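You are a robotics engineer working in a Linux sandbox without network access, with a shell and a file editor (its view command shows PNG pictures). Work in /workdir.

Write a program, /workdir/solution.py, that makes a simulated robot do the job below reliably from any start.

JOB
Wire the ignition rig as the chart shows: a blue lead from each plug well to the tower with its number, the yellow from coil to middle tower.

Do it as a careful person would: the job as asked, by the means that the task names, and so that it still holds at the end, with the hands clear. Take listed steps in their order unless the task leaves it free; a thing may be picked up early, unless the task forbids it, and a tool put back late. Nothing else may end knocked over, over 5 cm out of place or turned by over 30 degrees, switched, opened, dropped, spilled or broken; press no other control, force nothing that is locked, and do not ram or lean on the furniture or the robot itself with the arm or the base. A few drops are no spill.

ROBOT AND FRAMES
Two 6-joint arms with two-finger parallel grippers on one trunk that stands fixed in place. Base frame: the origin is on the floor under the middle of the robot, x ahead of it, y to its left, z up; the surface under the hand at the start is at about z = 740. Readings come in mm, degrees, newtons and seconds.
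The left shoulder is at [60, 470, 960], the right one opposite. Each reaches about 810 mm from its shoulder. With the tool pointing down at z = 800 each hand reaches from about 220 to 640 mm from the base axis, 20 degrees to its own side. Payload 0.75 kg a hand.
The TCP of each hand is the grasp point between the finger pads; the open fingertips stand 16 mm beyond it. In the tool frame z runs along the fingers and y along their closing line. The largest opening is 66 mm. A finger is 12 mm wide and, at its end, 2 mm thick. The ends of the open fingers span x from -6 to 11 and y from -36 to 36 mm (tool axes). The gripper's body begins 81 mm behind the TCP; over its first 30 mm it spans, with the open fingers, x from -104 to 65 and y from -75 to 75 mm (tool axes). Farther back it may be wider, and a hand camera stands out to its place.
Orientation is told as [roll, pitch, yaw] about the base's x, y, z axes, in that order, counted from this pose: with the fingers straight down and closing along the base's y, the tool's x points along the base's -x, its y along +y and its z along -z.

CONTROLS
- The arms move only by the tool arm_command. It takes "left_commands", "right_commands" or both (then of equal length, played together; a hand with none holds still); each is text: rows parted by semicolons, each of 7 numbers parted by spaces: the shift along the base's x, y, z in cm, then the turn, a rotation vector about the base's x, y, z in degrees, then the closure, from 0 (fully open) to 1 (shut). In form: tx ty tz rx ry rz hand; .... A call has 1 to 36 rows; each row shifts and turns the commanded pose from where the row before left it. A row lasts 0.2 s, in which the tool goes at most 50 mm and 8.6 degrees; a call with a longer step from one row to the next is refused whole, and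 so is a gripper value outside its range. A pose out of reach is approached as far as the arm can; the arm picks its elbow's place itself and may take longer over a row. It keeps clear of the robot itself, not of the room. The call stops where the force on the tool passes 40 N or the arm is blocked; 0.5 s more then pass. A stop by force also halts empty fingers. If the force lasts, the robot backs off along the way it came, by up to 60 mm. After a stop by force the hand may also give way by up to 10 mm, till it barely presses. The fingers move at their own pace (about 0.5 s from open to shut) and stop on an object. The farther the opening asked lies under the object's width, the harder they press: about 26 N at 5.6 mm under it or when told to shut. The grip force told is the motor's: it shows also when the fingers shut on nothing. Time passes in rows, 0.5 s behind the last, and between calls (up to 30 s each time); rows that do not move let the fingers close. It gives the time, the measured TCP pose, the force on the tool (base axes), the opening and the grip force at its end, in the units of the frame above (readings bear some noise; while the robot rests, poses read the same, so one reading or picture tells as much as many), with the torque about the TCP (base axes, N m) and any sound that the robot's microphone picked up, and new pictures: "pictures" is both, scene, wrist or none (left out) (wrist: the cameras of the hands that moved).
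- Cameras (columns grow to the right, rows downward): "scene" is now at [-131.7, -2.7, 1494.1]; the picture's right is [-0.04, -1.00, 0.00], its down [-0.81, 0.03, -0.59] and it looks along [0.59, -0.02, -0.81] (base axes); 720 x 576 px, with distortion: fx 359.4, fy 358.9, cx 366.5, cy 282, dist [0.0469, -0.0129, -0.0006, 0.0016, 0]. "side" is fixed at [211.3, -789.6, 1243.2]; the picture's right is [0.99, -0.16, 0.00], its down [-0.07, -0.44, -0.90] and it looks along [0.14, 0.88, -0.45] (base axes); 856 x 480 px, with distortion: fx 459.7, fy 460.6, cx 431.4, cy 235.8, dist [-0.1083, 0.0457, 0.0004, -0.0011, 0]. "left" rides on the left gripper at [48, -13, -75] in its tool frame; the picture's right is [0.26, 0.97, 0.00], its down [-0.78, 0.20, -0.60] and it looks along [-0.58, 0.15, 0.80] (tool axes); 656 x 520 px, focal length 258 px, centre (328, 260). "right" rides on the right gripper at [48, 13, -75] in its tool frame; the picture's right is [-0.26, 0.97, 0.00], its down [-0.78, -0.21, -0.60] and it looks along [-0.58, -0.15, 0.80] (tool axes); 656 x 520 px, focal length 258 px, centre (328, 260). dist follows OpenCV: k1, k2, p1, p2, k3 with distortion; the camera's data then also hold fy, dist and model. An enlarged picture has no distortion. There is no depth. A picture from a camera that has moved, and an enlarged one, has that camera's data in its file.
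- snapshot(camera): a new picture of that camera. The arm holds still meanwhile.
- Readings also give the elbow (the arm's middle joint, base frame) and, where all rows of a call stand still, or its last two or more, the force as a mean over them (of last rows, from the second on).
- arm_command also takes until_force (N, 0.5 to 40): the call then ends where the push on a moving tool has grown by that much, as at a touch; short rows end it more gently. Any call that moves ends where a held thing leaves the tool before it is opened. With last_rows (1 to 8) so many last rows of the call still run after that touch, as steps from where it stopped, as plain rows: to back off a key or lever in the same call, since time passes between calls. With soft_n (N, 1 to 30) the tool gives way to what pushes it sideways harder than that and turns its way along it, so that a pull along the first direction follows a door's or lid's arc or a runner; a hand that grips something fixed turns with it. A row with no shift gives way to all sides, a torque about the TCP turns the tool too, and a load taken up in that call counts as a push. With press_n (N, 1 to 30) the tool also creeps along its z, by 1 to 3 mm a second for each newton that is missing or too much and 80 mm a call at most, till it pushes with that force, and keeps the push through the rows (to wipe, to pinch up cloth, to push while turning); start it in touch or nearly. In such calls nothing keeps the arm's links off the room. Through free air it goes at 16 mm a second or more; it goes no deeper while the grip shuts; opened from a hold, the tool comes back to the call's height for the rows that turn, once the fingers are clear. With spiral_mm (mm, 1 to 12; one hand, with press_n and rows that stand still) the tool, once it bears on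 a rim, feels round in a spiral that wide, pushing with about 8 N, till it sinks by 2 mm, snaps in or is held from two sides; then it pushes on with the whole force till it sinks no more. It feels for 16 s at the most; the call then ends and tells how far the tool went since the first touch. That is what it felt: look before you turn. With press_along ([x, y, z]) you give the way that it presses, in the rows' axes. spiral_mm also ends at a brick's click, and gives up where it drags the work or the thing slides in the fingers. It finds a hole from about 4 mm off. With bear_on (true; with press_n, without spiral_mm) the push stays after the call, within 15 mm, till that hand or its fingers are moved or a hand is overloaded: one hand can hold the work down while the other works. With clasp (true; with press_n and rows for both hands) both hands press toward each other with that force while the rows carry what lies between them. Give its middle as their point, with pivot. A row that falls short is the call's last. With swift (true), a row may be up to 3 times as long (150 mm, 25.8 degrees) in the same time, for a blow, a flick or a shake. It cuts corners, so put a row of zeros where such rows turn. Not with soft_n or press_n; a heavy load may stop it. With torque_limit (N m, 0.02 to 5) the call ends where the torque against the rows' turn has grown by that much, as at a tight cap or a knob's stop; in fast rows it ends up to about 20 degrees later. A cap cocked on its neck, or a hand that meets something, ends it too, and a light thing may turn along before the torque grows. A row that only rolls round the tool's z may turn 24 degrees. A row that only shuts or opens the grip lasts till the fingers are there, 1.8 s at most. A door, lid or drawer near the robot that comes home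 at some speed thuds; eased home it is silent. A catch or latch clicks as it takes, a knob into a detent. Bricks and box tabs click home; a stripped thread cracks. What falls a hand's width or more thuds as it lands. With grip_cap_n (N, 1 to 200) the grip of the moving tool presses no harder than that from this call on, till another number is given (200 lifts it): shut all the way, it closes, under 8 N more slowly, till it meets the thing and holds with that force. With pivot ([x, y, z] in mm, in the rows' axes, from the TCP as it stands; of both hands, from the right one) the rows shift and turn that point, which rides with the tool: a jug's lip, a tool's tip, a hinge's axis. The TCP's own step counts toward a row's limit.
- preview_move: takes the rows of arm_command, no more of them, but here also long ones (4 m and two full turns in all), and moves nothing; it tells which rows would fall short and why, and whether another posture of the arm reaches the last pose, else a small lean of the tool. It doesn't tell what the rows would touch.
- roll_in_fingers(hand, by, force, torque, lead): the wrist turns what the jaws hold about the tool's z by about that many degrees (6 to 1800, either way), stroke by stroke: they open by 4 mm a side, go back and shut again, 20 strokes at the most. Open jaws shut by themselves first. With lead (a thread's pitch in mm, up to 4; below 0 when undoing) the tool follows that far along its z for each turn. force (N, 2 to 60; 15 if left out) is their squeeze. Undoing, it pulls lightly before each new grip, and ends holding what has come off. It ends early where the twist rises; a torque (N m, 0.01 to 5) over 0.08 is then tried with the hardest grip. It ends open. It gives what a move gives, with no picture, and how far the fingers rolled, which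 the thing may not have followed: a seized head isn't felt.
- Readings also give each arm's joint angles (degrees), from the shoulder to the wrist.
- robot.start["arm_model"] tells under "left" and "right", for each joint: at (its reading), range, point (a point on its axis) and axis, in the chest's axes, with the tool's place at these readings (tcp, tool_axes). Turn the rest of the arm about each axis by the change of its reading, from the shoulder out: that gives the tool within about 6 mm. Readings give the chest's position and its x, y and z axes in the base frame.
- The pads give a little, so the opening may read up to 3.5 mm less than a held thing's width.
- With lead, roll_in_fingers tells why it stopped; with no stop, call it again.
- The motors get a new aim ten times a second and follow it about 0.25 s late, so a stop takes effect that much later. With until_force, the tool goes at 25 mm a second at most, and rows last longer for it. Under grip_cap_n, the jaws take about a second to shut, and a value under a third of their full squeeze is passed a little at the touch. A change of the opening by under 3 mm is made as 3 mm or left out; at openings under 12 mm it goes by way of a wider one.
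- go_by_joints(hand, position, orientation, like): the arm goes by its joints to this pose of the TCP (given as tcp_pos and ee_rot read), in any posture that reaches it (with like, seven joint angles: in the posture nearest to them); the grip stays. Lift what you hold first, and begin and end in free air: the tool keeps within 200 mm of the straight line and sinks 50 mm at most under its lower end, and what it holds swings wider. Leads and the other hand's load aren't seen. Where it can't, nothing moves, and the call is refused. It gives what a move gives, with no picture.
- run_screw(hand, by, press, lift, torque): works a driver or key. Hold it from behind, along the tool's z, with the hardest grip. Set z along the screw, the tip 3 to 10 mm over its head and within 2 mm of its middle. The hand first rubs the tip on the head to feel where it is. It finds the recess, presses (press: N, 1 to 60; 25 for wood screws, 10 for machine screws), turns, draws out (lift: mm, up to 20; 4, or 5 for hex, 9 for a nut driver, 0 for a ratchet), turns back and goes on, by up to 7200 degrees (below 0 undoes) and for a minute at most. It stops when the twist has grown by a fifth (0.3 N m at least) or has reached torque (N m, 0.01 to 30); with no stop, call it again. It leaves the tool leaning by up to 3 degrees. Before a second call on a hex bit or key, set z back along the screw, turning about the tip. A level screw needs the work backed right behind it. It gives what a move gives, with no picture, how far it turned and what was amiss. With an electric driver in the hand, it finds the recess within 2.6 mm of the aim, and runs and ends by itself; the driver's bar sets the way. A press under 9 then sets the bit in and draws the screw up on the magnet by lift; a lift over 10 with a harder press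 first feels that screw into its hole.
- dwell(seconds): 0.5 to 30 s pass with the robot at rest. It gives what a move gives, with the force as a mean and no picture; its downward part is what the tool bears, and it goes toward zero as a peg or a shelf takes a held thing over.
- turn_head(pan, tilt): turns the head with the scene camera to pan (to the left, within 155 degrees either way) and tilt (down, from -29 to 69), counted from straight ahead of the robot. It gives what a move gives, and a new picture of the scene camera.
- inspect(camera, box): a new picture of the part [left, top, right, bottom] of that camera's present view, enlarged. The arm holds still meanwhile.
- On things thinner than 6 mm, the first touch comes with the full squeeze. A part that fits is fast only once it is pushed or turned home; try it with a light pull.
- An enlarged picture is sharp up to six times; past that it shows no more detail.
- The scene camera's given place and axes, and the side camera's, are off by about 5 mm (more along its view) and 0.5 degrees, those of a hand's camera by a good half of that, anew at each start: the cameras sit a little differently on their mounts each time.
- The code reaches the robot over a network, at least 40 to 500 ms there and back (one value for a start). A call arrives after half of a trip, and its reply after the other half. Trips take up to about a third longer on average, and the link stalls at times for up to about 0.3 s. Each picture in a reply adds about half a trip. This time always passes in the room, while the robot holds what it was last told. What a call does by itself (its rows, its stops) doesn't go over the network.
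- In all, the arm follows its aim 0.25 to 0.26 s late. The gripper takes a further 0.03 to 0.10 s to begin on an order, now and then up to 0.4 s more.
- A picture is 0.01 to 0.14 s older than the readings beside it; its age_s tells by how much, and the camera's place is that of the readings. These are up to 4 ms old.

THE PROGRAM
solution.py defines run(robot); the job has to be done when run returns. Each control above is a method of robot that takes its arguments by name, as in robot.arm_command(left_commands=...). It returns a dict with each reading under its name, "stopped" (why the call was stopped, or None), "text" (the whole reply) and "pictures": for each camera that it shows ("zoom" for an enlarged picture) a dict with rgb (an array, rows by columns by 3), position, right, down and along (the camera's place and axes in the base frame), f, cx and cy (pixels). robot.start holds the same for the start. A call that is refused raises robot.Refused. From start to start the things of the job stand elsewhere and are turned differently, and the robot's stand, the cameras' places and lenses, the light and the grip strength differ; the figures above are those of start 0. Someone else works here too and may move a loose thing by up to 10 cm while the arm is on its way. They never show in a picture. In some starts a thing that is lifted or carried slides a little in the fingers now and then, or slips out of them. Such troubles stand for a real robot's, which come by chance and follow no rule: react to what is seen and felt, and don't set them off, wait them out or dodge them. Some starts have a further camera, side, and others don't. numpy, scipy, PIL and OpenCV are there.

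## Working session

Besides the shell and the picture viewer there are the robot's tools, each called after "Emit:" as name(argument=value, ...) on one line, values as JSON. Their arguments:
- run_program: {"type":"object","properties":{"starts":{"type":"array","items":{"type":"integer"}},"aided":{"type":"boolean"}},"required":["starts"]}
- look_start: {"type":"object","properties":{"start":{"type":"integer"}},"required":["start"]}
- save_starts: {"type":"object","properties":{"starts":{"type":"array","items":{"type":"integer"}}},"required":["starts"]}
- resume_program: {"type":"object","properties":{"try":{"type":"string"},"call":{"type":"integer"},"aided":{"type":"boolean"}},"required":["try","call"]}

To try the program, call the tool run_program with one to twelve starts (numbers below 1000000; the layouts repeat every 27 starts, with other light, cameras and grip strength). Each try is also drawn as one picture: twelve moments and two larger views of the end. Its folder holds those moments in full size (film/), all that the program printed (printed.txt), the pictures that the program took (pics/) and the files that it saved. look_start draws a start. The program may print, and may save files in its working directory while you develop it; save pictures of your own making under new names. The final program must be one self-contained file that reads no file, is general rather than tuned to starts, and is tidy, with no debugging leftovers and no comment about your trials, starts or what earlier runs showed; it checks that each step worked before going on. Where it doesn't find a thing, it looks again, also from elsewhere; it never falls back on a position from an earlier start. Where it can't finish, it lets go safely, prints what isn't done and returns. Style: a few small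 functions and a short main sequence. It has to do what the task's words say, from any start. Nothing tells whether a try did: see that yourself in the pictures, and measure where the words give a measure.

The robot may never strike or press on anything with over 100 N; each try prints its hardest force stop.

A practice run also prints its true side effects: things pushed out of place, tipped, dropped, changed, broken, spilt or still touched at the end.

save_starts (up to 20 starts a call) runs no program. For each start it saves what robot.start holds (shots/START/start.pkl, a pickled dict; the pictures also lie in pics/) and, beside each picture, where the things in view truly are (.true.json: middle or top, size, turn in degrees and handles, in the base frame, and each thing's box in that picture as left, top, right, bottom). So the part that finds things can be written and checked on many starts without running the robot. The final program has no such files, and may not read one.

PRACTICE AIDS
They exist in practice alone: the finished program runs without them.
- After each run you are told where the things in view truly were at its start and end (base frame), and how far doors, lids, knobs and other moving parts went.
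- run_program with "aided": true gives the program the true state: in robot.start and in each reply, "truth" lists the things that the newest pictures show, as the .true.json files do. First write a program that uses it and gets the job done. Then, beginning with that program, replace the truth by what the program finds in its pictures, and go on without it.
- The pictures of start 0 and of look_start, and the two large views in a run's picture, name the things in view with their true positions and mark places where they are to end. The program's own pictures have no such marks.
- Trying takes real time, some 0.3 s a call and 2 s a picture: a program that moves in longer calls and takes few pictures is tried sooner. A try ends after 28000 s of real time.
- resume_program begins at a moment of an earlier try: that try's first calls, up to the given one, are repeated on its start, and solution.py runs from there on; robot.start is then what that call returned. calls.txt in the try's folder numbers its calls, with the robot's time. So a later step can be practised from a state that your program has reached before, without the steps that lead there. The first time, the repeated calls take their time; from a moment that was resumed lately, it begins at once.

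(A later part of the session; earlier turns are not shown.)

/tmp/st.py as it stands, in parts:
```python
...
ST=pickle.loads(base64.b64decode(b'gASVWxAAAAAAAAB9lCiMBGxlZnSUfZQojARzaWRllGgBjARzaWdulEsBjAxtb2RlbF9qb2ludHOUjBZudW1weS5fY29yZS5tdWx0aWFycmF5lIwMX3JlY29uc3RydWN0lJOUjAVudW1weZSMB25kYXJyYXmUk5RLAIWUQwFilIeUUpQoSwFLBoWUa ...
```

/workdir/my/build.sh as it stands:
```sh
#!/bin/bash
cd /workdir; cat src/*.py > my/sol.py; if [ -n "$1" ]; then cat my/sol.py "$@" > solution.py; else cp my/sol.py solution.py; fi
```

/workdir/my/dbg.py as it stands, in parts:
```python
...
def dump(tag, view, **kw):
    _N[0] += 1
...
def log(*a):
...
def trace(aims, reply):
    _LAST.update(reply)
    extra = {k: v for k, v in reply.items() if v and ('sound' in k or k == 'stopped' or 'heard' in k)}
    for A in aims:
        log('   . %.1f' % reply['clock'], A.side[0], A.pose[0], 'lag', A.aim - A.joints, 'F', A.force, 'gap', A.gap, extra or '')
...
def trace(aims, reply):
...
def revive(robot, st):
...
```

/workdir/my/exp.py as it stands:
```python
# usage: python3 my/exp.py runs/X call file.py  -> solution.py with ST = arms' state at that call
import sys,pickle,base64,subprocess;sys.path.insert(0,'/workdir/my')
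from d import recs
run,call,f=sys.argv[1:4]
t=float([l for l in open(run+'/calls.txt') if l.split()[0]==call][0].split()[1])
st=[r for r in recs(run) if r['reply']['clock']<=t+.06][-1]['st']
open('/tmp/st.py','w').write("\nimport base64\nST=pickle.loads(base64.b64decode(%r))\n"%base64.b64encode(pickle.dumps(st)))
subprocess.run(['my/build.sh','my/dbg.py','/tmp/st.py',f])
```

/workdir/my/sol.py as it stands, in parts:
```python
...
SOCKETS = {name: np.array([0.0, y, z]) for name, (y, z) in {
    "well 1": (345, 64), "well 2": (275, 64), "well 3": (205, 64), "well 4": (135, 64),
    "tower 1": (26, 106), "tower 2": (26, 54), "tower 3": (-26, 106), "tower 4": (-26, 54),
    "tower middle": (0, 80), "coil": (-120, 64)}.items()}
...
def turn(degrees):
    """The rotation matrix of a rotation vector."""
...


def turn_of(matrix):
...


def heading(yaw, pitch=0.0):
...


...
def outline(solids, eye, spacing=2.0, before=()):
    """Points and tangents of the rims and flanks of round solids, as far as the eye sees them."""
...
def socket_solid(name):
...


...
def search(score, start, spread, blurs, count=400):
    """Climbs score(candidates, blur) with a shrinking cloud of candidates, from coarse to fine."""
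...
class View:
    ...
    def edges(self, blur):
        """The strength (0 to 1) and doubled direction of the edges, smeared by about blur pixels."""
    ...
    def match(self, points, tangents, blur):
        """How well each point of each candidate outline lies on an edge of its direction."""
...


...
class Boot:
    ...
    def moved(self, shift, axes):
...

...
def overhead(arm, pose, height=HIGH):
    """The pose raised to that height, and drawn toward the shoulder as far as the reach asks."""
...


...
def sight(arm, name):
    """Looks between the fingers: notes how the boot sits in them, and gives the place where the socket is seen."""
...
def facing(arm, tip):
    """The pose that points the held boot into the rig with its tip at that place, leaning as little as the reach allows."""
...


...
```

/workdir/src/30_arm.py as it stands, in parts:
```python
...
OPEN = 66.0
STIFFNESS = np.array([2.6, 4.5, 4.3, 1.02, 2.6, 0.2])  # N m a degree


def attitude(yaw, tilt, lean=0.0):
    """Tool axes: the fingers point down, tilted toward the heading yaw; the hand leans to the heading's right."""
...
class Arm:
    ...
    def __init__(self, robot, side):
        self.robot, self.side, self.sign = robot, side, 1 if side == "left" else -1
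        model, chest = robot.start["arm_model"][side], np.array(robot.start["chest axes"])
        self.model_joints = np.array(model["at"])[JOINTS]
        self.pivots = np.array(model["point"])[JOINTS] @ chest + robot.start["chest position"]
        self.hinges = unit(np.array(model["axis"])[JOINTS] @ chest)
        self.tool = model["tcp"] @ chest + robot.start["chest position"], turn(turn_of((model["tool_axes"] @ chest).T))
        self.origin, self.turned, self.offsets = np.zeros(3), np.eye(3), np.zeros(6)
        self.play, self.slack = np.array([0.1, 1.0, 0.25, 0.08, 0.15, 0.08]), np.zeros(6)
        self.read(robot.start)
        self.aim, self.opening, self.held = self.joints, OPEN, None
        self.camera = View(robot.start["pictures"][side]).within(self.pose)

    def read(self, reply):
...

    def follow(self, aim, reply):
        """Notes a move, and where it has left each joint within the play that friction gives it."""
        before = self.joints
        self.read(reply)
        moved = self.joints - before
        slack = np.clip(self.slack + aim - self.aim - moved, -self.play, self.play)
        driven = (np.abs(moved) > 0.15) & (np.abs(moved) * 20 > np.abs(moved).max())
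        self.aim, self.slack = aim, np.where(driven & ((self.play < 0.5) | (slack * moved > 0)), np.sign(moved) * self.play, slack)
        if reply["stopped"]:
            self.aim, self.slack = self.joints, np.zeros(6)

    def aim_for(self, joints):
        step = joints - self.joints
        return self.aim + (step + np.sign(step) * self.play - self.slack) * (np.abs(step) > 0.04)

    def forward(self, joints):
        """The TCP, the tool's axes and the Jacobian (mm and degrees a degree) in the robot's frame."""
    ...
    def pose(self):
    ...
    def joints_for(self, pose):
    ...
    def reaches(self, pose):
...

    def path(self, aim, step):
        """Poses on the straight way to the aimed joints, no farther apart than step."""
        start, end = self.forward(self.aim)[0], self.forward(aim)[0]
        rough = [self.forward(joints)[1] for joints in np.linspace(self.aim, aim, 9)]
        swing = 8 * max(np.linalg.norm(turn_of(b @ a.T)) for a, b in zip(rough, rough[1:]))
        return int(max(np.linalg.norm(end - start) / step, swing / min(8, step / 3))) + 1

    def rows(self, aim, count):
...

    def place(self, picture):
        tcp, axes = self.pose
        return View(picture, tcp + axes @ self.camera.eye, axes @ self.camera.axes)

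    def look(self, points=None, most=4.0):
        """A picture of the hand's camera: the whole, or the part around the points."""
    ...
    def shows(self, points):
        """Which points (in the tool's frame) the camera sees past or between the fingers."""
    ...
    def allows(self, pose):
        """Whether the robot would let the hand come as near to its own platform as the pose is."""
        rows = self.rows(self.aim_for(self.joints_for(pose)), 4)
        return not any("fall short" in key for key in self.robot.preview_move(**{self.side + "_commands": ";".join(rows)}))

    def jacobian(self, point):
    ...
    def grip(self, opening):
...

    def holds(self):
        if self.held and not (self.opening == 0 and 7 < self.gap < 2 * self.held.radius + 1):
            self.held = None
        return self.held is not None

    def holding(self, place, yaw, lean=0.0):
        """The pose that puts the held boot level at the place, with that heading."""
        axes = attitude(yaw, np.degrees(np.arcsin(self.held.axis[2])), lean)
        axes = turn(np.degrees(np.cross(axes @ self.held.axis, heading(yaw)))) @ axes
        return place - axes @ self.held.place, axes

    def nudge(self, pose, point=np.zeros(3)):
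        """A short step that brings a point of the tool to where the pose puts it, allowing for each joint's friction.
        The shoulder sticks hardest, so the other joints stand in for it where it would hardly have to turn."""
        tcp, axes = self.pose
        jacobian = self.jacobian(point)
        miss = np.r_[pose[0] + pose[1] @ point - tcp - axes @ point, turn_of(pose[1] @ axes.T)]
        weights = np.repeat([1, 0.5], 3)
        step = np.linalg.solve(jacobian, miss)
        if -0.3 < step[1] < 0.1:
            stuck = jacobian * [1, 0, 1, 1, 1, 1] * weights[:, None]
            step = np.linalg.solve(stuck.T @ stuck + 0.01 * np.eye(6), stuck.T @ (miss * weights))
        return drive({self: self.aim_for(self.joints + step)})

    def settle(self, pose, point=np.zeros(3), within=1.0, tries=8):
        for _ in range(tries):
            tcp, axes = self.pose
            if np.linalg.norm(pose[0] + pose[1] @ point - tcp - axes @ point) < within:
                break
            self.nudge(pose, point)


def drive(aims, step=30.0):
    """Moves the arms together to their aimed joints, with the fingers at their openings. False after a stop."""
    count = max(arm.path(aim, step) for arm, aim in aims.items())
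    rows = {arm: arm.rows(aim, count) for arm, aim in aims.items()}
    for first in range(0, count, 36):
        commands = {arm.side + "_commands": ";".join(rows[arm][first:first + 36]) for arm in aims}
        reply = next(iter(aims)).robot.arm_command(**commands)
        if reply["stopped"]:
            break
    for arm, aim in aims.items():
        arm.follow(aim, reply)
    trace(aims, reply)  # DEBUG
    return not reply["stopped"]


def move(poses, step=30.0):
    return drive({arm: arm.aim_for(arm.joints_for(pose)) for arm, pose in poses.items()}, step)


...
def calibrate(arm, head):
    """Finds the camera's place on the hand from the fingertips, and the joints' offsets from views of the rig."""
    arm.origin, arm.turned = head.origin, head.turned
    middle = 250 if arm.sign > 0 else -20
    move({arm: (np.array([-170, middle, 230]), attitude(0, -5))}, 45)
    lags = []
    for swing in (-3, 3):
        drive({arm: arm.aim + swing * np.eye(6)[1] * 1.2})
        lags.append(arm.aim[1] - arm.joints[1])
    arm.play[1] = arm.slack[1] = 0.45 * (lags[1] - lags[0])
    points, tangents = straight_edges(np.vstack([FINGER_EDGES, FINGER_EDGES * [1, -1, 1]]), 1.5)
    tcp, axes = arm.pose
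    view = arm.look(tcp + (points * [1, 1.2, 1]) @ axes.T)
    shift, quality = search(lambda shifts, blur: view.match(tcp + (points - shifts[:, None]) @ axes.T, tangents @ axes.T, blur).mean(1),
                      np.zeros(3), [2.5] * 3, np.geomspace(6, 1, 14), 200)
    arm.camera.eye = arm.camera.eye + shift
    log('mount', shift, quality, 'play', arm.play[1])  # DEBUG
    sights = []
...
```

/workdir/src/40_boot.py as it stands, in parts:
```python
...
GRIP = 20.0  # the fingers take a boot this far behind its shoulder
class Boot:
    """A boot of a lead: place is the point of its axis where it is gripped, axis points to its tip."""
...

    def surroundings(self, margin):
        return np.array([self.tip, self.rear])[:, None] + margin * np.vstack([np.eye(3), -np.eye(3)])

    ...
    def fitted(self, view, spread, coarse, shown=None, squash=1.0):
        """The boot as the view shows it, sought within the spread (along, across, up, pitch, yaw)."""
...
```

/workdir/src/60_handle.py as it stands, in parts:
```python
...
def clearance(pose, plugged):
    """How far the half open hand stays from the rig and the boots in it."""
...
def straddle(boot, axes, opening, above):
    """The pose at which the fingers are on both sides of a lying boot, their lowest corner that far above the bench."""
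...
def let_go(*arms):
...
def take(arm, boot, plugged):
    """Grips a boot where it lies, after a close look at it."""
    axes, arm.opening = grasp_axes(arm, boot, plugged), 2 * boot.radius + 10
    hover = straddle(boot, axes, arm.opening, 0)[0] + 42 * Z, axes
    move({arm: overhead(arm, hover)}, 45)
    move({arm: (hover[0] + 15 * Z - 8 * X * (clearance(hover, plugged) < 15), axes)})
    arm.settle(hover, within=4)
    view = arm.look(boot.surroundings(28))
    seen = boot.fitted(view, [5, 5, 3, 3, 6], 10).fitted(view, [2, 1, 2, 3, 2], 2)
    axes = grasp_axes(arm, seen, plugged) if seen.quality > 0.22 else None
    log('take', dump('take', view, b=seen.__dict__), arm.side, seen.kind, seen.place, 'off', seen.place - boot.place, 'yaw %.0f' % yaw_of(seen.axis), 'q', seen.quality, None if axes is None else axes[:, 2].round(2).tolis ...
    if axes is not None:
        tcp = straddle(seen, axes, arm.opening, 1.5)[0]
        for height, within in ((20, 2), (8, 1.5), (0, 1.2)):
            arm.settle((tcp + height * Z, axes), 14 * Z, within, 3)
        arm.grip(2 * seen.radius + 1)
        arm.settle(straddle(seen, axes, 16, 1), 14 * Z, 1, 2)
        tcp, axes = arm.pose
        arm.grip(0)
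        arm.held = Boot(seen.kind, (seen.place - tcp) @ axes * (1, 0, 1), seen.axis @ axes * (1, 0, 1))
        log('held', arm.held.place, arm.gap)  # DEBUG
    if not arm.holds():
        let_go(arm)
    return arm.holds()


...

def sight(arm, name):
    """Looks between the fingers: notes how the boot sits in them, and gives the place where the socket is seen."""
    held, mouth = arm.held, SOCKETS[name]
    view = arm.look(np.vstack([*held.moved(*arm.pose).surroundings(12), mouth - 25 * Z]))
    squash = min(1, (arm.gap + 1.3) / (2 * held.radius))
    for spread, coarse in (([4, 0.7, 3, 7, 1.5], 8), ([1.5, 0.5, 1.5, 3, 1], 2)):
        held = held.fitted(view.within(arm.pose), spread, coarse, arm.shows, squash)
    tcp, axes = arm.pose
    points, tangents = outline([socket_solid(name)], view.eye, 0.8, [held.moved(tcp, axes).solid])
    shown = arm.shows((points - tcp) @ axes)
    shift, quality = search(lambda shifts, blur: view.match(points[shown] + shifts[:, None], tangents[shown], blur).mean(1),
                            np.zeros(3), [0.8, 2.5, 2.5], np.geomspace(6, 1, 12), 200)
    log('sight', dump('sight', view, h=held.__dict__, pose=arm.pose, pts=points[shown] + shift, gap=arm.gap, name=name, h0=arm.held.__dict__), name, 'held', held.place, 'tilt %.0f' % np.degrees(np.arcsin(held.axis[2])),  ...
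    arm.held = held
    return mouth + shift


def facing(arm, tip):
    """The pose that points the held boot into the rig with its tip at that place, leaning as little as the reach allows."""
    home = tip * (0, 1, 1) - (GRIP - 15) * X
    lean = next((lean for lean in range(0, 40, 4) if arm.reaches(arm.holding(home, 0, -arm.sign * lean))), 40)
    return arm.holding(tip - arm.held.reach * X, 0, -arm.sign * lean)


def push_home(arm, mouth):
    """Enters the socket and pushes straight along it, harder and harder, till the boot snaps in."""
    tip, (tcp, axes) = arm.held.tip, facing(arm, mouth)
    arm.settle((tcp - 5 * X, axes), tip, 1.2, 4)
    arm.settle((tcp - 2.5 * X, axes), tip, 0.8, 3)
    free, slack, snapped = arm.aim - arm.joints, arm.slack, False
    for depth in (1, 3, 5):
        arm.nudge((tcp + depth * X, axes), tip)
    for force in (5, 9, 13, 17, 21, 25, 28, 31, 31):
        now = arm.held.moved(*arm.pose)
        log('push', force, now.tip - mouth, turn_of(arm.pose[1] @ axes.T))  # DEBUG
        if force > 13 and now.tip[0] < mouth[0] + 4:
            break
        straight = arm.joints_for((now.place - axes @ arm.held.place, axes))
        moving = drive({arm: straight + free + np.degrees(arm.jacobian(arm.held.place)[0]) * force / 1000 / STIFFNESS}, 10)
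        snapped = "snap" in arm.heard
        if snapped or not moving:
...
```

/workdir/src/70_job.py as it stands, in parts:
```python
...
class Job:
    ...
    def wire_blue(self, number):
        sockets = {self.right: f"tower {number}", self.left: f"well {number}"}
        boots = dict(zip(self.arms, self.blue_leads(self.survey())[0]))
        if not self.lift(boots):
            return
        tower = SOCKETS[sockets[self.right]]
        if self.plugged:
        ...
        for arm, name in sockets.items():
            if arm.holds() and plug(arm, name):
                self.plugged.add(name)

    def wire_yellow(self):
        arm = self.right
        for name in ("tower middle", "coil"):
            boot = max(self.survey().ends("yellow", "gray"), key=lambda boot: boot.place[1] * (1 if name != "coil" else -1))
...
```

```bash
cd /workdir && python3 - <<'E'
import re
p='src/30_arm.py';s=open(p).read()
s=s.replace("np.array([0.1, 1.0, 0.25, 0.08, 0.15, 0.08])","np.array([0.12, 1.0, 0.36, 0.08, 0.12, 0.08])")
s=s.replace("0.45 * (lags[1] - lags[0])","0.48 * (lags[1] - lags[0])")
s=s.replace('''        if reply["stopped"]:
            self.aim, self.slack = self.joints, np.zeros(6)
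''','''        self.stopped = bool(reply["stopped"]) or any(key.startswith(self.side + " hand out of reach") for key in reply)
        if self.stopped:
            self.aim, self.slack = self.joints, np.zeros(6)
''')
s=s.replace('''    return not reply["stopped"]


def move''','''    return not any(arm.stopped for arm in aims)


def move''')
open(p,'w').write(s)
E
cat > my/e5.py <<'E'
def glide(arm, mouth, depth, plain=False):
    lags = []
    for _ in range(16):
        miss = mouth + depth * X - arm.held.moved(*arm.pose).tip
        if miss[0] < 1.2:
            break
        ahead = np.clip(miss[0] / 2, 2.4, 6)
        step = np.linalg.solve(arm.jacobian(arm.held.tip), np.r_[ahead, np.clip(0.7 * miss[1:], -0.7 * ahead, 0.7 * ahead), 0, 0, 0])
        lags.append(arm.aim - arm.joints)
        drive({arm: arm.aim + step if plain else arm.aim_for(arm.joints + step)})
        behind = arm.jacobian(arm.held.tip)[0] @ (arm.aim - arm.joints - np.mean(lags[:4], 0))
        log('glide', arm.held.moved(*arm.pose).tip - mouth, 'behind %.1f' % behind, arm.force)
        if depth > 0 and behind > 2.5:
            break
    return np.mean(lags[:4], 0)

def shove(arm, place, axes, free, force, wig):
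    C = np.degrees(arm.jacobian(arm.held.place)[:3]).T / 1000 / STIFFNESS[:, None]
    aim = arm.joints_for((place - axes @ arm.held.place, axes)) + free + C @ force
    a0 = arm.aim; rows = arm.rows(aim, 1); arm.aim = aim
    if wig:
        for a in [aim + C @ (wig * np.array([0, np.cos(t), np.sin(t)])) for t in np.arange(6) * np.pi / 3] + [aim]:
            rows += arm.rows(a, 1); arm.aim = a
    arm.aim = a0
    r = arm.robot.arm_command(**{arm.side + '_commands': ';'.join(rows)}); arm.follow(aim, r); trace({arm: 0}, r)

def test(arm, name, plain, wig):
    mouth = SOCKETS[name]
    log('=====', name, plain, wig)
    move({arm: facing(arm, mouth - 45 * X)}); move({arm: facing(arm, mouth - 28 * X)})
    glide(arm, mouth, -11)
    mouth = sight(arm, name)
    F0 = arm.force
    free = glide(arm, mouth, 6, plain); slack = arm.slack; axes = arm.pose[1]
    force = 8; snapped = False
    for _ in range(25):
        now = arm.held.moved(*arm.pose)
        shove(arm, np.r_[now.place[0], mouth[1:]], axes, free, force * X, wig)
        new = arm.held.moved(*arm.pose)
        log('push', force, new.tip - mouth, 'grip', (new.place - mouth)[1:], turn_of(arm.pose[1] @ axes.T), 'F', arm.force - F0)
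        snapped = 'snap' in arm.heard
        if snapped or arm.stopped or force > 32 or (force > 10 and new.tip[0] - mouth[0] < 3): break
        if new.tip[0] - now.tip[0] < 0.8: force += 3
    log('RESULT', name, plain, wig, snapped, force)
    force = 0
    for _ in range(30):
        now = arm.held.moved(*arm.pose)
        if now.tip[0] - mouth[0] < 1: break
        shove(arm, np.r_[now.place[0] - 1, mouth[1:]], axes, free - 2 * slack, -force * X, 0)
        new = arm.held.moved(*arm.pose)
        log('  pull', force, new.tip - mouth, arm.force, arm.heard)
        if now.tip[0] - new.tip[0] < 1.5: force = min(force + 5, 30)
    move({arm: (arm.pose[0] - 40 * X, arm.pose[1])})

def run(robot):
    L,R=revive(robot,ST)
    for A in (L,R): A.play=np.array([0.12, A.play[1]*.48/.45, 0.36, 0.08, 0.12, 0.08])
    for name,plain,wig in (('tower 4',0,0),('tower 3',1,0),('tower middle',0,4),('tower 1',1,4)):
        test(R,name,plain,wig)
    move({R: R.holding(np.array([-90, -50, 120]), 0)}, 20)
    move({L: overhead(L, facing(L, SOCKETS['well 3'] - 40 * X), 130)}, 20)
    for name,plain,wig in (('well 3',0,0),('well 4',1,4),('well 4',1,0),('well 3',0,4)):
        test(L,name,plain,wig)
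E
python3 my/exp.py runs/014_start11 270 my/e5.py
```

```text
(no output)
```

Emit:
resume_program(try="014_start11", call=270)

```text
start 11: the program crashed; ended at 456 s after 164 calls; force stops 0; side effects: ign lead2 a is still touched; ign lead2 b is still touched; picture: runs/017_start11/film.png
truly, at the start (base frame, mm): ignition lead middle [260.0, 69.0, 745.0]; plug boot middle [250.0, 324.0, 749.0], turned -174.0 degrees; tower boot middle [268.0, -180.0, 748.0], turned 1.0 degrees; ignition lead middle [290.0, -34.0, 745.0]; plug boot middle [296.0, 221.0, 749.0], turned -178.0 degrees; tower boot middle [284.0, -283.0, 748.0], turned -2.0 degrees; ignition lead middle [331.0, -23.0, 745.0]; plug boot middle [331.0, 232.0, 749.0], turned -176.0 degrees; tower boot middle [331.0, -273.0, 748.0], turned -1.0 degrees; ignition lead middle [378.0, 8.0, 745.0]; plug boot middle [373.0, 263.0, 749.0], turned -175.0 degrees; tower boot middle [383.0, -242.0, 748.0], turned 1.0 degrees; coil lead middle [436.0, 67.0, 745.0]; tower boot middle [440.0, 236.0, 748.0], turned -1.0 degrees; tower boot middle [432.0, -103.0, 748.0], turned 179.0 degrees; flange nut middle [385.0, 380.0, 746.0], turned -90.0 degrees
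truly, at the end (base frame, mm): ignition lead middle [259.0, 69.0, 745.0]; plug boot middle [250.0, 324.0, 750.0], turned -178.0 degrees; tower boot middle [268.0, -180.0, 748.0], turned 2.0 degrees; ignition lead middle [290.0, -34.0, 745.0]; plug boot middle [296.0, 222.0, 750.0], turned 179.0 degrees; tower boot middle [284.0, -283.0, 749.0], turned -1.0 degrees; ignition lead middle [321.0, -71.0, 810.0]; plug boot middle [485.0, 10.0, 802.0], turned -88.0 degrees; tower boot middle [409.0, -174.0, 861.0], turned -80.0 degrees; ignition lead middle [341.0, 19.0, 761.0]; plug boot middle [486.0, 150.0, 802.0], turned 91.0 degrees; tower boot middle [372.0, -202.0, 749.0], turned -154.0 degrees; coil lead middle [260.0, -44.0, 749.0]; tower boot middle [274.0, 125.0, 749.0], turned -169.0 degrees; tower boot middle [243.0, -213.0, 748.0], turned -7.0 degrees; wiring chart middle [739.0, -91.0, 873.0], turned -92.0 degrees
Traceback (most recent call last):
  File "solution.py", line 999, in run
    test(L,name,plain,wig)
    ~~~~^^^^^^^^^^^^^^^^^^
  File "solution.py", line 985, in test
    shove(arm, np.r_[now.place[0] - 1, mouth[1:]], axes, free - 2 * slack, -force * X, 0)
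    ~~~~~^^^^^^^^^^^^^^^^^^^^^^^^^^^^^^^^^^^^^^^^^^^^^^^^^^^^^^^^^^^^^^^^^^^^^^^^^^^^^^^^
  File "solution.py", line 961, in shove
    r = arm.robot.arm_command(**{arm.side + '_commands': ';'.join(rows)}); arm.follow(aim, r); trace({arm: 0}, r)
Refused: row 1 steps farther than a row can; nothing moved
```

```bash
cd /workdir && grep -v '^   \.' runs/017_start11/log.txt | grep -v '  pull' | cut -c1-130 | head -150
```

```text
===== tower 4 0 0
glide [-23.9   0.1  -1.1] behind -0.3 [-4.7 -3.8  1.1]
glide [-18.4   0.2  -0.5] behind 0.4 [-4.3 -3.9  1.1]
glide [-14.3  -0.5   0.1] behind -0.2 [-4.9 -4.   1. ]
glide [-11.9   0.1  -0.4] behind -0.1 [-3.6 -3.8  0.8]
sight 1 tower 4 held [ 3.5 -0.5  9. ] tilt 20 dtip [ 0.8 -0.6 -1. ] 0.37 socket [ 0.5 -0.3 -0.5] 0.19
glide [-7.8 -0.7 -0.2] behind 0.3 [-4.4 -4.2  0.8]
glide [-1.3  0.   0.2] behind -0.3 [-4.7 -2.9  0.8]
glide [ 1.8 -0.  -1. ] behind 0.3 [-5.8 -4.9  1.6]
glide [ 3.1  0.  -1.2] behind 1.4 [-7.  -4.8  2. ]
glide [ 4.3  0.1 -1.1] behind 2.6 [-8.3 -5.1  1.7]
push 8 [ 6.2  0.4 -0.9] grip [0.3 0.2] [ 0.1 -0.1  0.4] F [-4.   3.5 -1.5]
push 8 [ 8.7 -0.1 -0.8] grip [-0.   0.2] [ 0.1 -0.2  0.2] F [-5.9  0.2 -1.4]
push 8 [ 9.3  0.2 -1.1] grip [ 0.3 -0. ] [ 0.  -0.1  0.2] F [-10.1  -0.1  -0.5]
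push 11 [11.  -0.  -1.2] grip [0. 0.] [-0.1  0.1  0.2] F [-10.8   2.3  -1.1]
push 11 [12.2 -0.1 -1.1] grip [0. 0.] [-0.   0.   0.1] F [-11.6   0.2  -0.5]
push 11 [13.8 -0.1 -1. ] grip [0.1 0.1] [ 0.1 -0.1  0. ] F [-11.3   0.5   0.5]
RESULT tower 4 0 0 True 11
===== tower 3 1 0
glide [-24.3  -0.8  -1. ] behind -0.1 [-4.6 -4.   0.1]
glide [-18.6  -0.5  -0.6] behind 0.3 [-4.8 -3.9 -0.4]
glide [-14.6   0.1  -0.4] behind 0.0 [-3.5 -2.9  0.2]
glide [-12.    0.2   0.5] behind -0.2 [-3.7 -3.2  0.1]
sight 2 tower 3 held [ 3.4 -0.5  9. ] tilt 16 dtip [-0.9 -0.6 -2.8] 0.38 socket [ 0.3 -0.7 -0.3] 0.18
glide [-6.3 -0.3  0.6] behind -0.1 [-4.  -3.2  0.5]
glide [-0.3  0.1  0.4] behind -0.0 [-4.6 -4.2  0.7]
glide [ 2.8 -0.   0.5] behind 0.1 [-3.9 -4.   1.3]
glide [ 3.1  0.2 -0. ] behind 2.1 [-8.6 -6.4  3.3]
glide [ 3.5  0.1 -0.4] behind 4.1 [-14.2  -7.3   5.3]
push 8 [ 4.3 -0.2 -0.4] grip [ 0.6 -2.8] [-0.3  0.1  0.4] F [-5.3  1.2 -1.5]
push 11 [ 6.1 -0.8  0.1] grip [-0.  -2.4] [-0.2  0.   0.4] F [-6.2  2.5 -3.7]
push 11 [ 8.2 -0.7  0.9] grip [ 0.2 -1.7] [-0.2 -0.1  0.3] F [-10.8  -0.   -2.3]
push 11 [ 8.3 -0.5  0.6] grip [ 0.5 -1.9] [-0.2  0.   0.1] F [-14.4  -2.2  -0.9]
push 14 [ 8.6 -0.6  0.6] grip [ 0.3 -1.7] [-0.2  0.2  0.2] F [-13.4   0.4  -0. ]
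push 17 [ 9.2 -0.9  0.5] grip [ 0.1 -1.8] [-0.3  0.3 -0. ] F [-21.7  -1.6  -0.4]
push 20 [10.  -0.8  0.7] grip [ 0.2 -1.5] [-0.6  0.4  0.1] F [-21.7  -1.   -0.5]
push 23 [10.5 -0.5  0.7] grip [ 0.4 -1.5] [-0.6  0.4  0.3] F [-25.4  -1.3  -0.7]
push 26 [11.4 -0.7  1. ] grip [ 0.1 -1.3] [-0.4  0.2  0.3] F [-28.8  -0.9   1.9]
push 26 [15.9 -1.3  2.8] grip [-0.4  0.1] [-0.1 -0.4  0.3] F [-27.7  -1.7  -1. ]
RESULT tower 3 1 0 True 26
===== tower middle 0 4
glide [-22.3   0.1  -0.7] behind -0.7 [-4.7 -4.7  1. ]
glide [-16.3   0.2   0.3] behind -0.6 [-4.3 -3.7  0. ]
glide [-13.4  -0.3   0.1] behind -0.7 [-4.  -3.5  0.7]
glide [-10.6   0.2  -0.8] behind -0.9 [-5.1 -4.4  0.3]
sight 3 tower middle held [ 4.1 -0.4  8.5] tilt 16 dtip [ 0.7  0.2 -0.3] 0.37 socket [ 0.5 -0.8 -0.9] 0.20
glide [-7.1  0.4 -0.2] behind 1.4 [-2.  -0.9  1.8]
glide [-1.3 -0.5 -0.1] behind 0.3 [-4.9 -4.   0. ]
glide [ 1.2 -0.2 -0.8] behind 1.4 [-6.6 -4.6  1.3]
glide [ 2.8  0.4 -0.2] behind 1.8 [-6.  -4.3  2. ]
glide [ 4.3  0.3 -0.6] behind 2.7 [-9.2 -6.3  2.3]
push 8 [ 8.2  0.1 -0.3] grip [-0.   0.1] [ 0.  -0.2  0.2] F [-3.4  3.7 -0.9]
push 8 [10.2  0.1 -0.5] grip [-0.   0.1] [-0.1 -0.   0.1] F [-9.2  0.1  1. ]
push 8 [11.3  0.3 -0.1] grip [0.2 0.5] [-0.  0.  0.] F [-8.2 -0.3  1.8]
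push 8 [12.7  0.1 -0.2] grip [-0.   0.4] [-0.1  0.1  0.1] F [-8.4  0.2  1.2]
push 8 [14.2 -0.  -0.5] grip [-0.1  0.2] [-0.2  0.1 -0. ] F [-8.1 -0.8  1.9]
RESULT tower middle 0 4 True 8
===== tower 1 1 4
glide [-22.7   0.5  -0.3] behind 0.3 [-4.9 -5.6  0.2]
glide [-16.5   0.1  -0.7] behind -0.2 [-4.6 -5.5  0.3]
glide [-13.4  -0.3  -0.6] behind -0.4 [-5.6 -4.6  0.3]
glide [-11.7  -0.    0. ] behind 0.3 [-4.1 -4.2 -0.2]
sight 4 tower 1 held [ 4.2 -0.4  8.3] tilt 11 dtip [-0.7 -0.3 -3.3] 0.35 socket [-0.2 -0.5 -0.7] 0.18
glide [-5.9  0.4  1.3] behind 0.0 [-5.5 -5.5  0.2]
glide [-0.6  0.2  0.1] behind 0.7 [-4.9 -6.4 -0.4]
glide [1.9 0.3 0.1] behind 1.3 [-8.1 -7.   0.4]
glide [ 2.1  0.2 -0. ] behind 3.1 [-10.3  -8.2   2.3]
push 8 [ 5.3 -0.8  1.3] grip [-0.6 -1.7] [-0.2  0.   0.5] F [-3.   4.5 -0.4]
push 8 [ 7.7 -0.8  1.4] grip [-0.6 -1.6] [-0.2  0.   0.4] F [-6.5  0.3 -1.5]
push 8 [ 8.2 -0.9  1.2] grip [-0.4 -1.6] [-0.2  0.3 -0. ] F [-9.9 -0.4  4.1]
push 11 [ 9.  -1.1  1.5] grip [-0.6 -1.3] [-0.1  0.3 -0. ] F [-9.5  3.1  3.6]
push 14 [ 9.3 -0.9  1.6] grip [-0.6 -1.2] [-0.2  0.3  0.3] F [-14.1  -0.1   1.5]
push 17 [10.5 -1.   1.8] grip [-0.6 -1. ] [-0.2  0.3  0.1] F [-17.7   0.2   0.7]
push 17 [11.1 -0.8  1.7] grip [-0.5 -1.2] [-0.2  0.3  0.1] F [-17.5   1.9   1.8]
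push 20 [15.7 -1.   3.3] grip [-0.6  0.2] [-0.2 -0.2  0.2] F [-23.4  -1.3  -1. ]
RESULT tower 1 1 4 True 20
===== well 3 0 0
glide [-22.4   0.5  -0.3] behind -0.7 [-4.1  4.6 -0. ]
glide [-16.8   0.2  -0.8] behind -0.2 [-4.8  4.5  1.4]
glide [-13.5   0.2  -0.3] behind -0.6 [-4.1  4.8  0.7]
glide [-11.5   0.1   0.3] behind 0.0 [-3.6  5.3  0.4]
sight 5 well 3 held [7.8 0.6 7. ] tilt 18 dtip [ 1.3  0.9 -3.3] 0.33 socket [0.1 0.4 0.9] 0.12
glide [-8.2  0.4  0.4] behind 0.3 [-5.1  4.1  0.9]
glide [-1.6  0.3  0.4] behind -0.4 [-4.8  4.9  0.5]
glide [ 1.8 -0.2  0.5] behind 0.1 [-3.7  5.6 -0.2]
glide [ 2.6 -0.3  0.5] behind 1.7 [-8.8  7.5  3.9]
glide [ 4.5  0.2 -0. ] behind 2.2 [-6.9  5.5  2.6]
glide [7.8 0.2 0.1] behind 1.3 [-8.9  7.3  4.8]
push 8 [9.1 0.5 0.3] grip [ 0.2 -1. ] [ 0.1  0.1 -0.3] F [-8.5 -0.9 -1.5]
push 8 [9.3 0.5 0.6] grip [ 0.2 -0.7] [ 0.2  0.2 -0.4] F [-9.9 -1.2 -0.3]
push 11 [12.9  0.8  0.6] grip [ 0.7 -0.8] [ 0.3  0.  -0.6] F [-6.6 -3.7 -3.9]
push 11 [14.6  0.8  0.5] grip [ 0.6 -0.9] [ 0.4  0.1 -0.5] F [-10.8  -1.9  -1.1]
push 11 [14.7  0.7  0.4] grip [ 0.5 -0.9] [ 0.3  0.1 -0.5] F [-11.   -2.5  -2.1]
push 14 [15.6  0.9  0.5] grip [ 0.6 -0.8] [ 0.2  0.1 -0.3] F [-15.7   0.5  -0.8]
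push 14 [15.9  0.9  0.8] grip [ 0.5 -0.6] [ 0.2  0.1 -0.2] F [-16.    0.7  -1.5]
push 17 [16.2  0.6  0.8] grip [ 0.2 -0.6] [ 0.2  0.1 -0.2] F [-18.8   0.5  -0.1]
push 20 [17.   1.2  0.2] grip [ 0.8 -1.1] [ 0.5  0.2 -0.2] F [-22.9   2.1  -0.6]
push 20 [17.6  0.9  0.7] grip [ 0.5 -0.6] [ 0.5  0.1 -0.2] F [-24.    2.9  -0.5]
push 23 [22.2  1.2  1.2] grip [ 0.8 -0.3] [ 0.2 -0.2 -0.3] F [-16.9  -5.6  -3.6]
push 23 [25.2  1.5  1.1] grip [ 1.1 -0.5] [ 0.4 -0.2 -0.1] F [-25.8  -1.   -1.7]
RESULT well 3 0 0 True 23
===== well 4 1 4
glide [-21.4   0.1  -0.2] behind -0.7 [-5.3  7.   1.3]
glide [-16.5  -0.5  -0.2] behind -0.1 [-6.2  6.   0.7]
glide [-13.6   0.2  -0.8] behind -0.1 [-5.2  6.3  1.5]
glide [-11.   -0.4  -0.2] behind -0.3 [-4.3  7.5  0.5]
sight 6 well 4 held [7.5 0.5 7.5] tilt 13 dtip [-1.3  1.  -3.6] 0.39 socket [0.8 0.4 0.3] 0.09
glide [-5.7  0.3  1.4] behind -0.0 [-5.2  7.5  0.4]
glide [-0.5  0.6  0.2] behind 0.7 [-5.3  7.8  0.7]
glide [-0.2  0.1  0. ] behind 3.4 [-10.5  12.3   3.3]
push 8 [4.4 1.8 1.5] grip [ 0.5 -2.6] [ 0.2 -0.3 -0.5] F [-1.8 -7.1 -2.4]
push 8 [6.1 2.1 1.7] grip [ 0.5 -2.1] [ 0.4  0.  -0.2] F [-2.1 -8.3 -2.4]
push 8 [6.9 1.7 2. ] grip [ 0.1 -1.6] [ 0.4  0.1 -0.1] F [-7.3 -2.8  0.2]
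push 11 [8.1 2.  2.1] grip [ 0.3 -1.6] [0.4 0.1 0.1] F [-11.1  -1.8  -2.7]
push 11 [8.9 2.1 2.2] grip [ 0.4 -1.5] [0.3 0.  0.1] F [-11.   -2.5   2.6]
push 11 [9.3 2.  2.4] grip [ 0.3 -1.4] [ 0.3 -0.  -0. ] F [-8.2 -6.8 -2.2]
push 14 [10.6  2.3  2.5] grip [ 0.6 -1.4] [ 0.3 -0.1 -0.1] F [-11.9  -3.1   2.4]
push 14 [11.9  2.1  2.9] grip [ 0.4 -0.9] [ 0.4 -0.  -0. ] F [-11.5  -5.7   0.3]
push 14 [13.1  2.1  3.4] grip [ 0.3 -0.4] [ 0.3 -0.1  0.2] F [-12.2  -3.4   1.9]
push 14 [14.2  2.2  3.1] grip [ 0.4 -0.7] [ 0.3 -0.1  0.1] F [-11.2  -6.7   4.9]
push 14 [14.7  2.7  3.6] grip [ 0.8 -0.2] [ 0.3 -0.   0.2] F [-14.9  -1.9  -0.5]
push 17 [15.7  2.1  4. ] grip [0.3 0.2] [ 0.3 -0.1  0.1] F [-14.8  -6.4   1.6]
push 17 [16.5  2.5  4. ] grip [0.7 0.1] [ 0.3 -0.   0.2] F [-16.4  -6.2  -0.2]
push 20 [16.8  2.5  3.9] grip [0.6 0.1] [ 0.4 -0.1  0.2] F [-20.3  -2.1   4.2]
push 23 [23.9  3.   5. ] grip [1.3 0.5] [ 0.  -0.9 -0.1] F [-18.   -5.7  -2.1]
RESULT well 4 1 4 True 23
```

```bash
cd /workdir && grep '  pull' runs/017_start11/log.txt | cut -c1-100 | awk '{print $2, $3,$4, $NF}' | tr '\n' ';' | cut -c1-1500
python3 - <<'E'
p='/workdir/src/30_arm.py';s=open(p).read()
a=s.index("    def path(self, aim, step):");b=s.index("    def place(self, picture):")
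s=s[:a]+'''    def count(self, start, end, step):
        """How many rows of at most that step (mm) the way between two sets of joints takes."""
        rough = [self.forward(joints) for joints in np.linspace(start, end, 9)]
        swing = 8 * max(np.linalg.norm(turn_of(b[1] @ a[1].T)) for a, b in itertools.pairwise(rough))
        return int(max(np.linalg.norm(rough[-1][0] - rough[0][0]) / step, swing / min(8, step / 3))) + 1

    def rows(self, start, end, count):
        shift = (self.forward(end)[0] - self.forward(start)[0]) / count / 10
        axes = [self.forward(joints)[1] for joints in np.linspace(start, end, count + 1)]
        return [" ".join(f"{v:.4f}" for v in (*shift, *turn_of(b @ a.T), 1 - self.opening / OPEN))
                for a, b in itertools.pairwise(axes)]

'''+s[b:]
s=s.replace("rows = self.rows(self.aim_for(self.joints_for(pose)), 4)","rows = self.rows(self.aim, self.aim_for(self.joints_for(pose)), 4)")
a=s.index("    def holds(self):");b=s.index("def move(poses")
s=s[:a]+'''    def holds(self):
        if self.held and not (self.opening == 0 and 3 < self.gap < 2 * self.held.radius + 1):
            self.held = None
        return self.held is not None

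    def holding(self, place, yaw, lean=0.0):
        """The pose that puts the held boot at the place with that heading; level, unless it has tipped in the fingers."""
        axes = attitude(yaw, TILT, lean)
        if not self.held.tipped():
            axes = turn(np.degrees(np.cross(axes @ self.held.axis, heading(yaw)))) @ axes
        return place - axes @ self.held.place, axes

    def glide(self, pose, way, point):
        """Brings a point of the tool to where the pose puts it, in steps along one way, which keeps the joints'
        friction steady. False if something stops it short."""
        behind, lags = 0.0, [self.aim - self.joints]
        for _ in range(10):
            tcp, axes = self.pose
            miss = pose[0] + pose[1] @ point - tcp - axes @ point
            left = miss @ way
            if left < 0.8 or behind > 2.5:
                break
            ahead = left if left < 4.4 else min(left / 2, 20)
            shift = ahead * way + np.clip(0.8 * (miss - left * way), -0.7 * ahead, 0.7 * ahead)
            step = np.linalg.solve(self.jacobian(point), np.r_[shift, turn_of(pose[1] @ axes.T) * (left > 12)])
            if not drive({self: self.aim_for(self.joints + step / max(1, np.abs(step).max() / 20))}):
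                return False
            behind += (ahead - (self.pose[0] - tcp + (self.pose[1] - axes) @ point) @ way) * (left < 9)
            lags.append(self.aim - self.joints)
        self.lag = np.median(lags[:3], 0) if behind > 2.5 else np.mean(lags[-3:], 0)
        if behind > 2.5:
            drive({self: self.joints + self.lag})
        return behind <= 2.5

    def press(self, pose, lag, force):
        """Aims beyond the pose by as much as the joints give under that force along x, and wiggles the held boot."""
        give = np.degrees(self.jacobian(self.held.place)[:3]) / 1000 / STIFFNESS
        return drive({self: self.joints_for(pose) + lag + (force * X + WIGGLE) @ give}, 20)


def drive(aims, step=30.0):
    """Moves the arms together to their aimed joints, or through several such. False after a stop."""
    legs = {arm: list(itertools.pairwise(np.vstack([arm.aim, aim]))) for arm, aim in aims.items()}
    counts = np.max([[arm.count(*leg, step) for leg in legs[arm]] for arm in aims], 0)
    rows = {arm: [row for leg, count in zip(legs[arm], counts) for row in arm.rows(*leg, count)] for arm in aims}
    for first in range(0, counts.sum(), 36):
        commands = {arm.side + "_commands": ";".join(rows[arm][first:first + 36]) for arm in aims}
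        reply = next(iter(aims)).robot.arm_command(**commands)
        if any(arm.halted(reply) for arm in aims):
            break
    whole = not any(arm.halted(reply) for arm in aims)
    for arm in aims:
        arm.follow(legs[arm][-1][1] if whole else None, reply)
    trace(aims, reply)  # DEBUG
    return whole


'''+s[b:]
a=s.index("    def follow(self");b=s.index("    def aim_for")
s=s[:a]+'''    def halted(self, reply):
        return reply["stopped"] or any(key.startswith(self.side + " hand out of reach") for key in reply)

    def follow(self, aim, reply):
        """Notes a move (with no aim: a stop), and where it has left each joint within the play that friction gives it."""
        before = self.joints
        self.read(reply)
        if aim is None:
            self.aim, self.slack = self.joints, np.zeros(6)
            return
        moved = self.joints - before
        slack = np.clip(self.slack + aim - self.aim - moved, -self.play, self.play)
        driven = (np.abs(moved) > max(0.15, np.abs(moved).max() / 20)) & ((self.play < 0.5) | (slack * moved > 0))
        self.aim, self.slack = aim, np.where(driven, np.sign(moved) * self.play, slack)

'''+s[b:]
s=s.replace('''0.2])  # N m a degree
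''','''0.2])  # N m a degree
WIGGLE = np.array([0 * X] + [4 * turn(angle * X) @ Y for angle in range(0, 360, 60)] + [0 * X])  # N
TILT = 20.0  # the fingers take a boot tilted this far toward its tip
''')
open(p,'w').write(s)

p='/workdir/src/40_boot.py';s=open(p).read()
s=s.replace('''    def surroundings''','''    def tipped(self):
        """Of a held boot: whether it has swung too far between the fingers."""
        return abs(np.degrees(np.arcsin(self.axis[2])) - TILT) > 10

    def surroundings''')
open(p,'w').write(s)

p='/workdir/src/60_handle.py';s=open(p).read()
s=s.replace('''    move({arm: (hover[0] + 15 * Z - 8 * X * (clearance(hover, plugged) < 15), axes)})
    arm.settle(hover, within=4)
''','''    move({arm: (hover[0] + 20 * Z - 8 * X * (clearance(hover, plugged) < 15), axes)})
    move({arm: hover})
''')
s=s.replace('''        tcp = straddle(seen, axes, arm.opening, 1.5)[0]
        for height, within in ((20, 2), (8, 1.5), (0, 1.2)):
            arm.settle((tcp + height * Z, axes), 14 * Z, within, 3)
        arm.grip(2 * seen.radius + 1)
        arm.settle(straddle(seen, axes, 16, 1), 14 * Z, 1, 2)
''','''        tcp = straddle(seen, axes, arm.opening, 1.5)[0]
        move({arm: (tcp + 26 * Z, axes)})
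        arm.glide((tcp, axes), -Z, 14 * Z)
        arm.grip(2 * seen.radius + 1)
        arm.glide(straddle(seen, axes, 16, 1), -Z, 14 * Z)
''')
a=s.index("def sight(arm")
s=s[:a]+'''def sight(arm, name):
    """Looks between the fingers: notes how the boot sits in them, and gives the place where the socket is seen."""
    mouth = SOCKETS[name]
    view = arm.look(np.vstack([*arm.held.moved(*arm.pose).surroundings(14), mouth - 25 * Z]))
    view.edges(1)
    near, squash = view.within(arm.pose), min(1, (arm.gap + 2.5) / (2 * arm.held.radius))
    guesses = [Boot(arm.held.kind, arm.held.place, heading(180, tilt)) for tilt in (-15, -3, 9, 21, 33)] + [arm.held]
    held = max((guess.fitted(near, [4, 0.5, 2.5, 4, 1], 6, arm.shows, squash) for guess in guesses), key=lambda boot: boot.quality)
    held = held.fitted(near, [1.5, 0.5, 1.5, 3, 1], 2, arm.shows, squash)
    tcp, axes = arm.pose
    points, tangents = outline([socket_solid(name)], view.eye, 0.8, [held.moved(tcp, axes).solid])
    shown = arm.shows((points - tcp) @ axes)
    shift, quality = search(lambda shifts, blur: (view.match(points + shifts[:, None], tangents, blur) * shown).sum(1) / (shown.sum() + 1),
                            np.zeros(3), [0.8, 2.5, 2.5], np.geomspace(6, 1, 12), 200)
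    log('sight', dump('sight', view, h=held.__dict__, pose=arm.pose, pts=points[shown] + shift, gap=arm.gap, name=name, h0=arm.held.__dict__), name, 'held', held.place, 'tilt %.0f' % np.degrees(np.arcsin(held.axis[2])), 'dtip', held.tip - arm.held.tip, held.quality, 'socket', shift, quality, 'gap', arm.gap)  # DEBUG
    arm.held = held
    return mouth + shift


def facing(arm, tip):
    """The pose that points the held boot into the rig with its tip at that place, leaning as little as the reach allows."""
    home = tip * (0, 1, 1) - (GRIP - 15) * X
    lean = next((lean for lean in range(0, 40, 4) if arm.reaches(arm.holding(home, 0, -arm.sign * lean))), 40)
    axes = arm.holding(tip, 0, -arm.sign * lean)[1]
    return tip - axes @ arm.held.tip, axes


def line_up(arm, name):
    """Brings the held boot in line with the socket, just short of it. Gives the socket's place, or None if it sits badly."""
    for _ in range(3):
        tcp, axes = facing(arm, SOCKETS[name])
        if not (move({arm: (tcp - 42 * X, axes)}, 20) and move({arm: (tcp - 27 * X, axes)}) and arm.holds()):
            return None
        arm.glide((tcp - 10 * X, axes), X, arm.held.tip)
        if not (arm.grip(0) and arm.holds()):
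            return None
        mouth = sight(arm, name)
        if arm.held.quality < 0.2 or not -9 < arm.held.place[0] < 14:
            return None
        if arm.held.tipped() or arm.pose[1][0] @ arm.held.axis > np.cos(np.radians(1.8)):
            break
    return mouth


def enter(arm, mouth):
    """Sets the tip of the held boot into the mouth. Gives how the joints lag on that way when they bear nothing."""
    tip, axes = arm.held.tip, arm.pose[1]
    arm.glide((mouth - 2 * X - axes @ tip, axes), X, tip)
    lag = arm.lag
    arm.glide((mouth + 5 * X - axes @ tip, axes), X, tip)
    return lag


def straighten(arm, lag):
    """Swings a boot that has tipped in the fingers back about its tip, which bears on the socket."""
    tip, axes = arm.held.moved(*arm.pose).tip, arm.pose[1]
    for axis in np.linspace(arm.held.axis, heading(180, TILT + 2), 8)[1:]:
        arm.held = Boot(arm.held.kind, arm.held.place, axis)
        if not arm.press((tip - axes @ arm.held.tip, axes), lag, 8):
            break


def push_home(arm, mouth, lag):
    """Pushes the entered boot straight along the socket, harder where it sticks, till it snaps in."""
    force, axes = 8, arm.pose[1]
    while force < 33:
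        before = arm.held.moved(*arm.pose)
        place = before.place + (mouth - before.place) * (0, 0.5, 0.5)
        moving = arm.press((place - axes @ arm.held.place, axes), lag, force)
        tip = arm.held.moved(*arm.pose).tip
        log('  push', force, tip - mouth, (arm.held.moved(*arm.pose).place - mouth)[1:], turn_of(arm.pose[1] @ axes.T), arm.force)  # DEBUG
        if "snap" in arm.heard:
            log('SNAP', force, tip - mouth)  # DEBUG
            return True
        astray = np.linalg.norm((tip - mouth)[1:]) > 6 or tip[0] - mouth[0] > arm.held.reach - GRIP + 5
        if not moving or astray or (force > 10 and tip[0] - mouth[0] < 3.5):
            break
        force += 3 * (tip[0] - before.tip[0] < 0.8)
    log('NOSNAP', force, tip - mouth)  # DEBUG
    return False


def withdraw(arm, mouth, lag):
    """Pulls the held boot straight out of the socket's mouth."""
    axes = arm.pose[1]
    lag = lag - 2 * arm.play * np.sign(np.linalg.solve(arm.jacobian(arm.held.place), np.r_[X, 0, 0, 0]))
    force = 0
    for _ in range(20):
        before = arm.held.moved(*arm.pose)
        if not arm.press((before.place - 2 * X - axes @ arm.held.place, axes), lag, -force):
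            break
        tip = arm.held.moved(*arm.pose).tip
        log('  pull', force, tip - mouth)  # DEBUG
        if tip[0] < mouth[0] + 1:
            drive({arm: arm.joints + lag})
            break
        force = min(force + 4 * (before.tip[0] - tip[0] < 1.5), 28)


def plug(arm, name):
    """Plugs the held boot into the socket and lets go of it. If it won't go in, the hand keeps it."""
    move({arm: overhead(arm, facing(arm, SOCKETS[name] - 42 * X), SOCKETS[name][2] + 70)}, 20)
    for offset in (0 * Z, 0 * Z, 1.4 * Z, -1.4 * Z, 1.4 * Y, -1.4 * Y):
        mouth = line_up(arm, name) if arm.holds() else None
        if mouth is None:
            return False
        lag = enter(arm, mouth + offset)
        if arm.held.tipped():
            straighten(arm, lag)
        elif push_home(arm, mouth + offset, lag):
            drive({arm: arm.joints + lag - arm.play * np.sign(np.linalg.solve(arm.jacobian(arm.held.place), np.r_[X, 0, 0, 0]))})
            arm.slack = np.zeros(6)
            let_go(arm)
            return True
        withdraw(arm, mouth, lag)
    move({arm: facing(arm, SOCKETS[name] - 42 * X)}, 20)
    return False

'''
open(p,'w').write(s)
E
cat > /tmp/p.py <<'E'
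p='/workdir/src/70_job.py';s=open(p).read()
s=s.replace('''            if arm.holds() and plug(arm, name):
                self.plugged.add(name)

    def wire_yellow''','''            if arm.holds() and plug(arm, name):
                self.plugged.add(name)
            else:
                raise RuntimeError(name)

    def wire_yellow''')
open(p,'w').write(s)
E
python3 /tmp/p.py; python3 - <<'E'
p='/workdir/my/dbg.py';s=open(p).read()
s=s.replace("if v and ('sound' in k or k == 'stopped' or 'heard' in k)}","if v and ('sound' in k or k == 'stopped' or 'heard' in k or 'reach' in k) or 'leant' in k}\n    if extra and extra != {'heard': 'snap'}: log('EVENT %.1f' % reply['clock'], str(extra)[:160])")
open(p,'w').write(s)
E
my/build.sh my/dbg.py
```

```text
0 [13.7 -0.1 None;5 [13.7 -0.1 None;10 [13.1 0. None;15 [ 9.6 None;15 [-8.5 9.8 pop;0 [15.2 -0.8 None;5 [15.3 -0.7 None;10 [14.7 -0.8 None;15 [12.1 -0.8 None;15 [ 4.7 pop;15 [-14.5 9.2 None;0 [14.3 -0.3 None;5 [14.2 0.2 None;10 [13.3 0.2 None;15 [9.3 0.2 None;15 [-10.9 12.6 pop;0 [15.2 -0.8 None;5 [15.1 -0.8 None;10 [14.9 -0.8 None;15 [12.8 -0.6 None;15 [ 6.9 None;15 [-15.3 14. pop;0 [24.7 0.5 None;5 [24.6 0.3 None;10 [24.3 0.3 None;15 [23.7 0.1 None;20 [21. -0.1 None;20 [17.2 -0.1 None;20 [ 6.1 pop;20 [-27. -16. None;
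```

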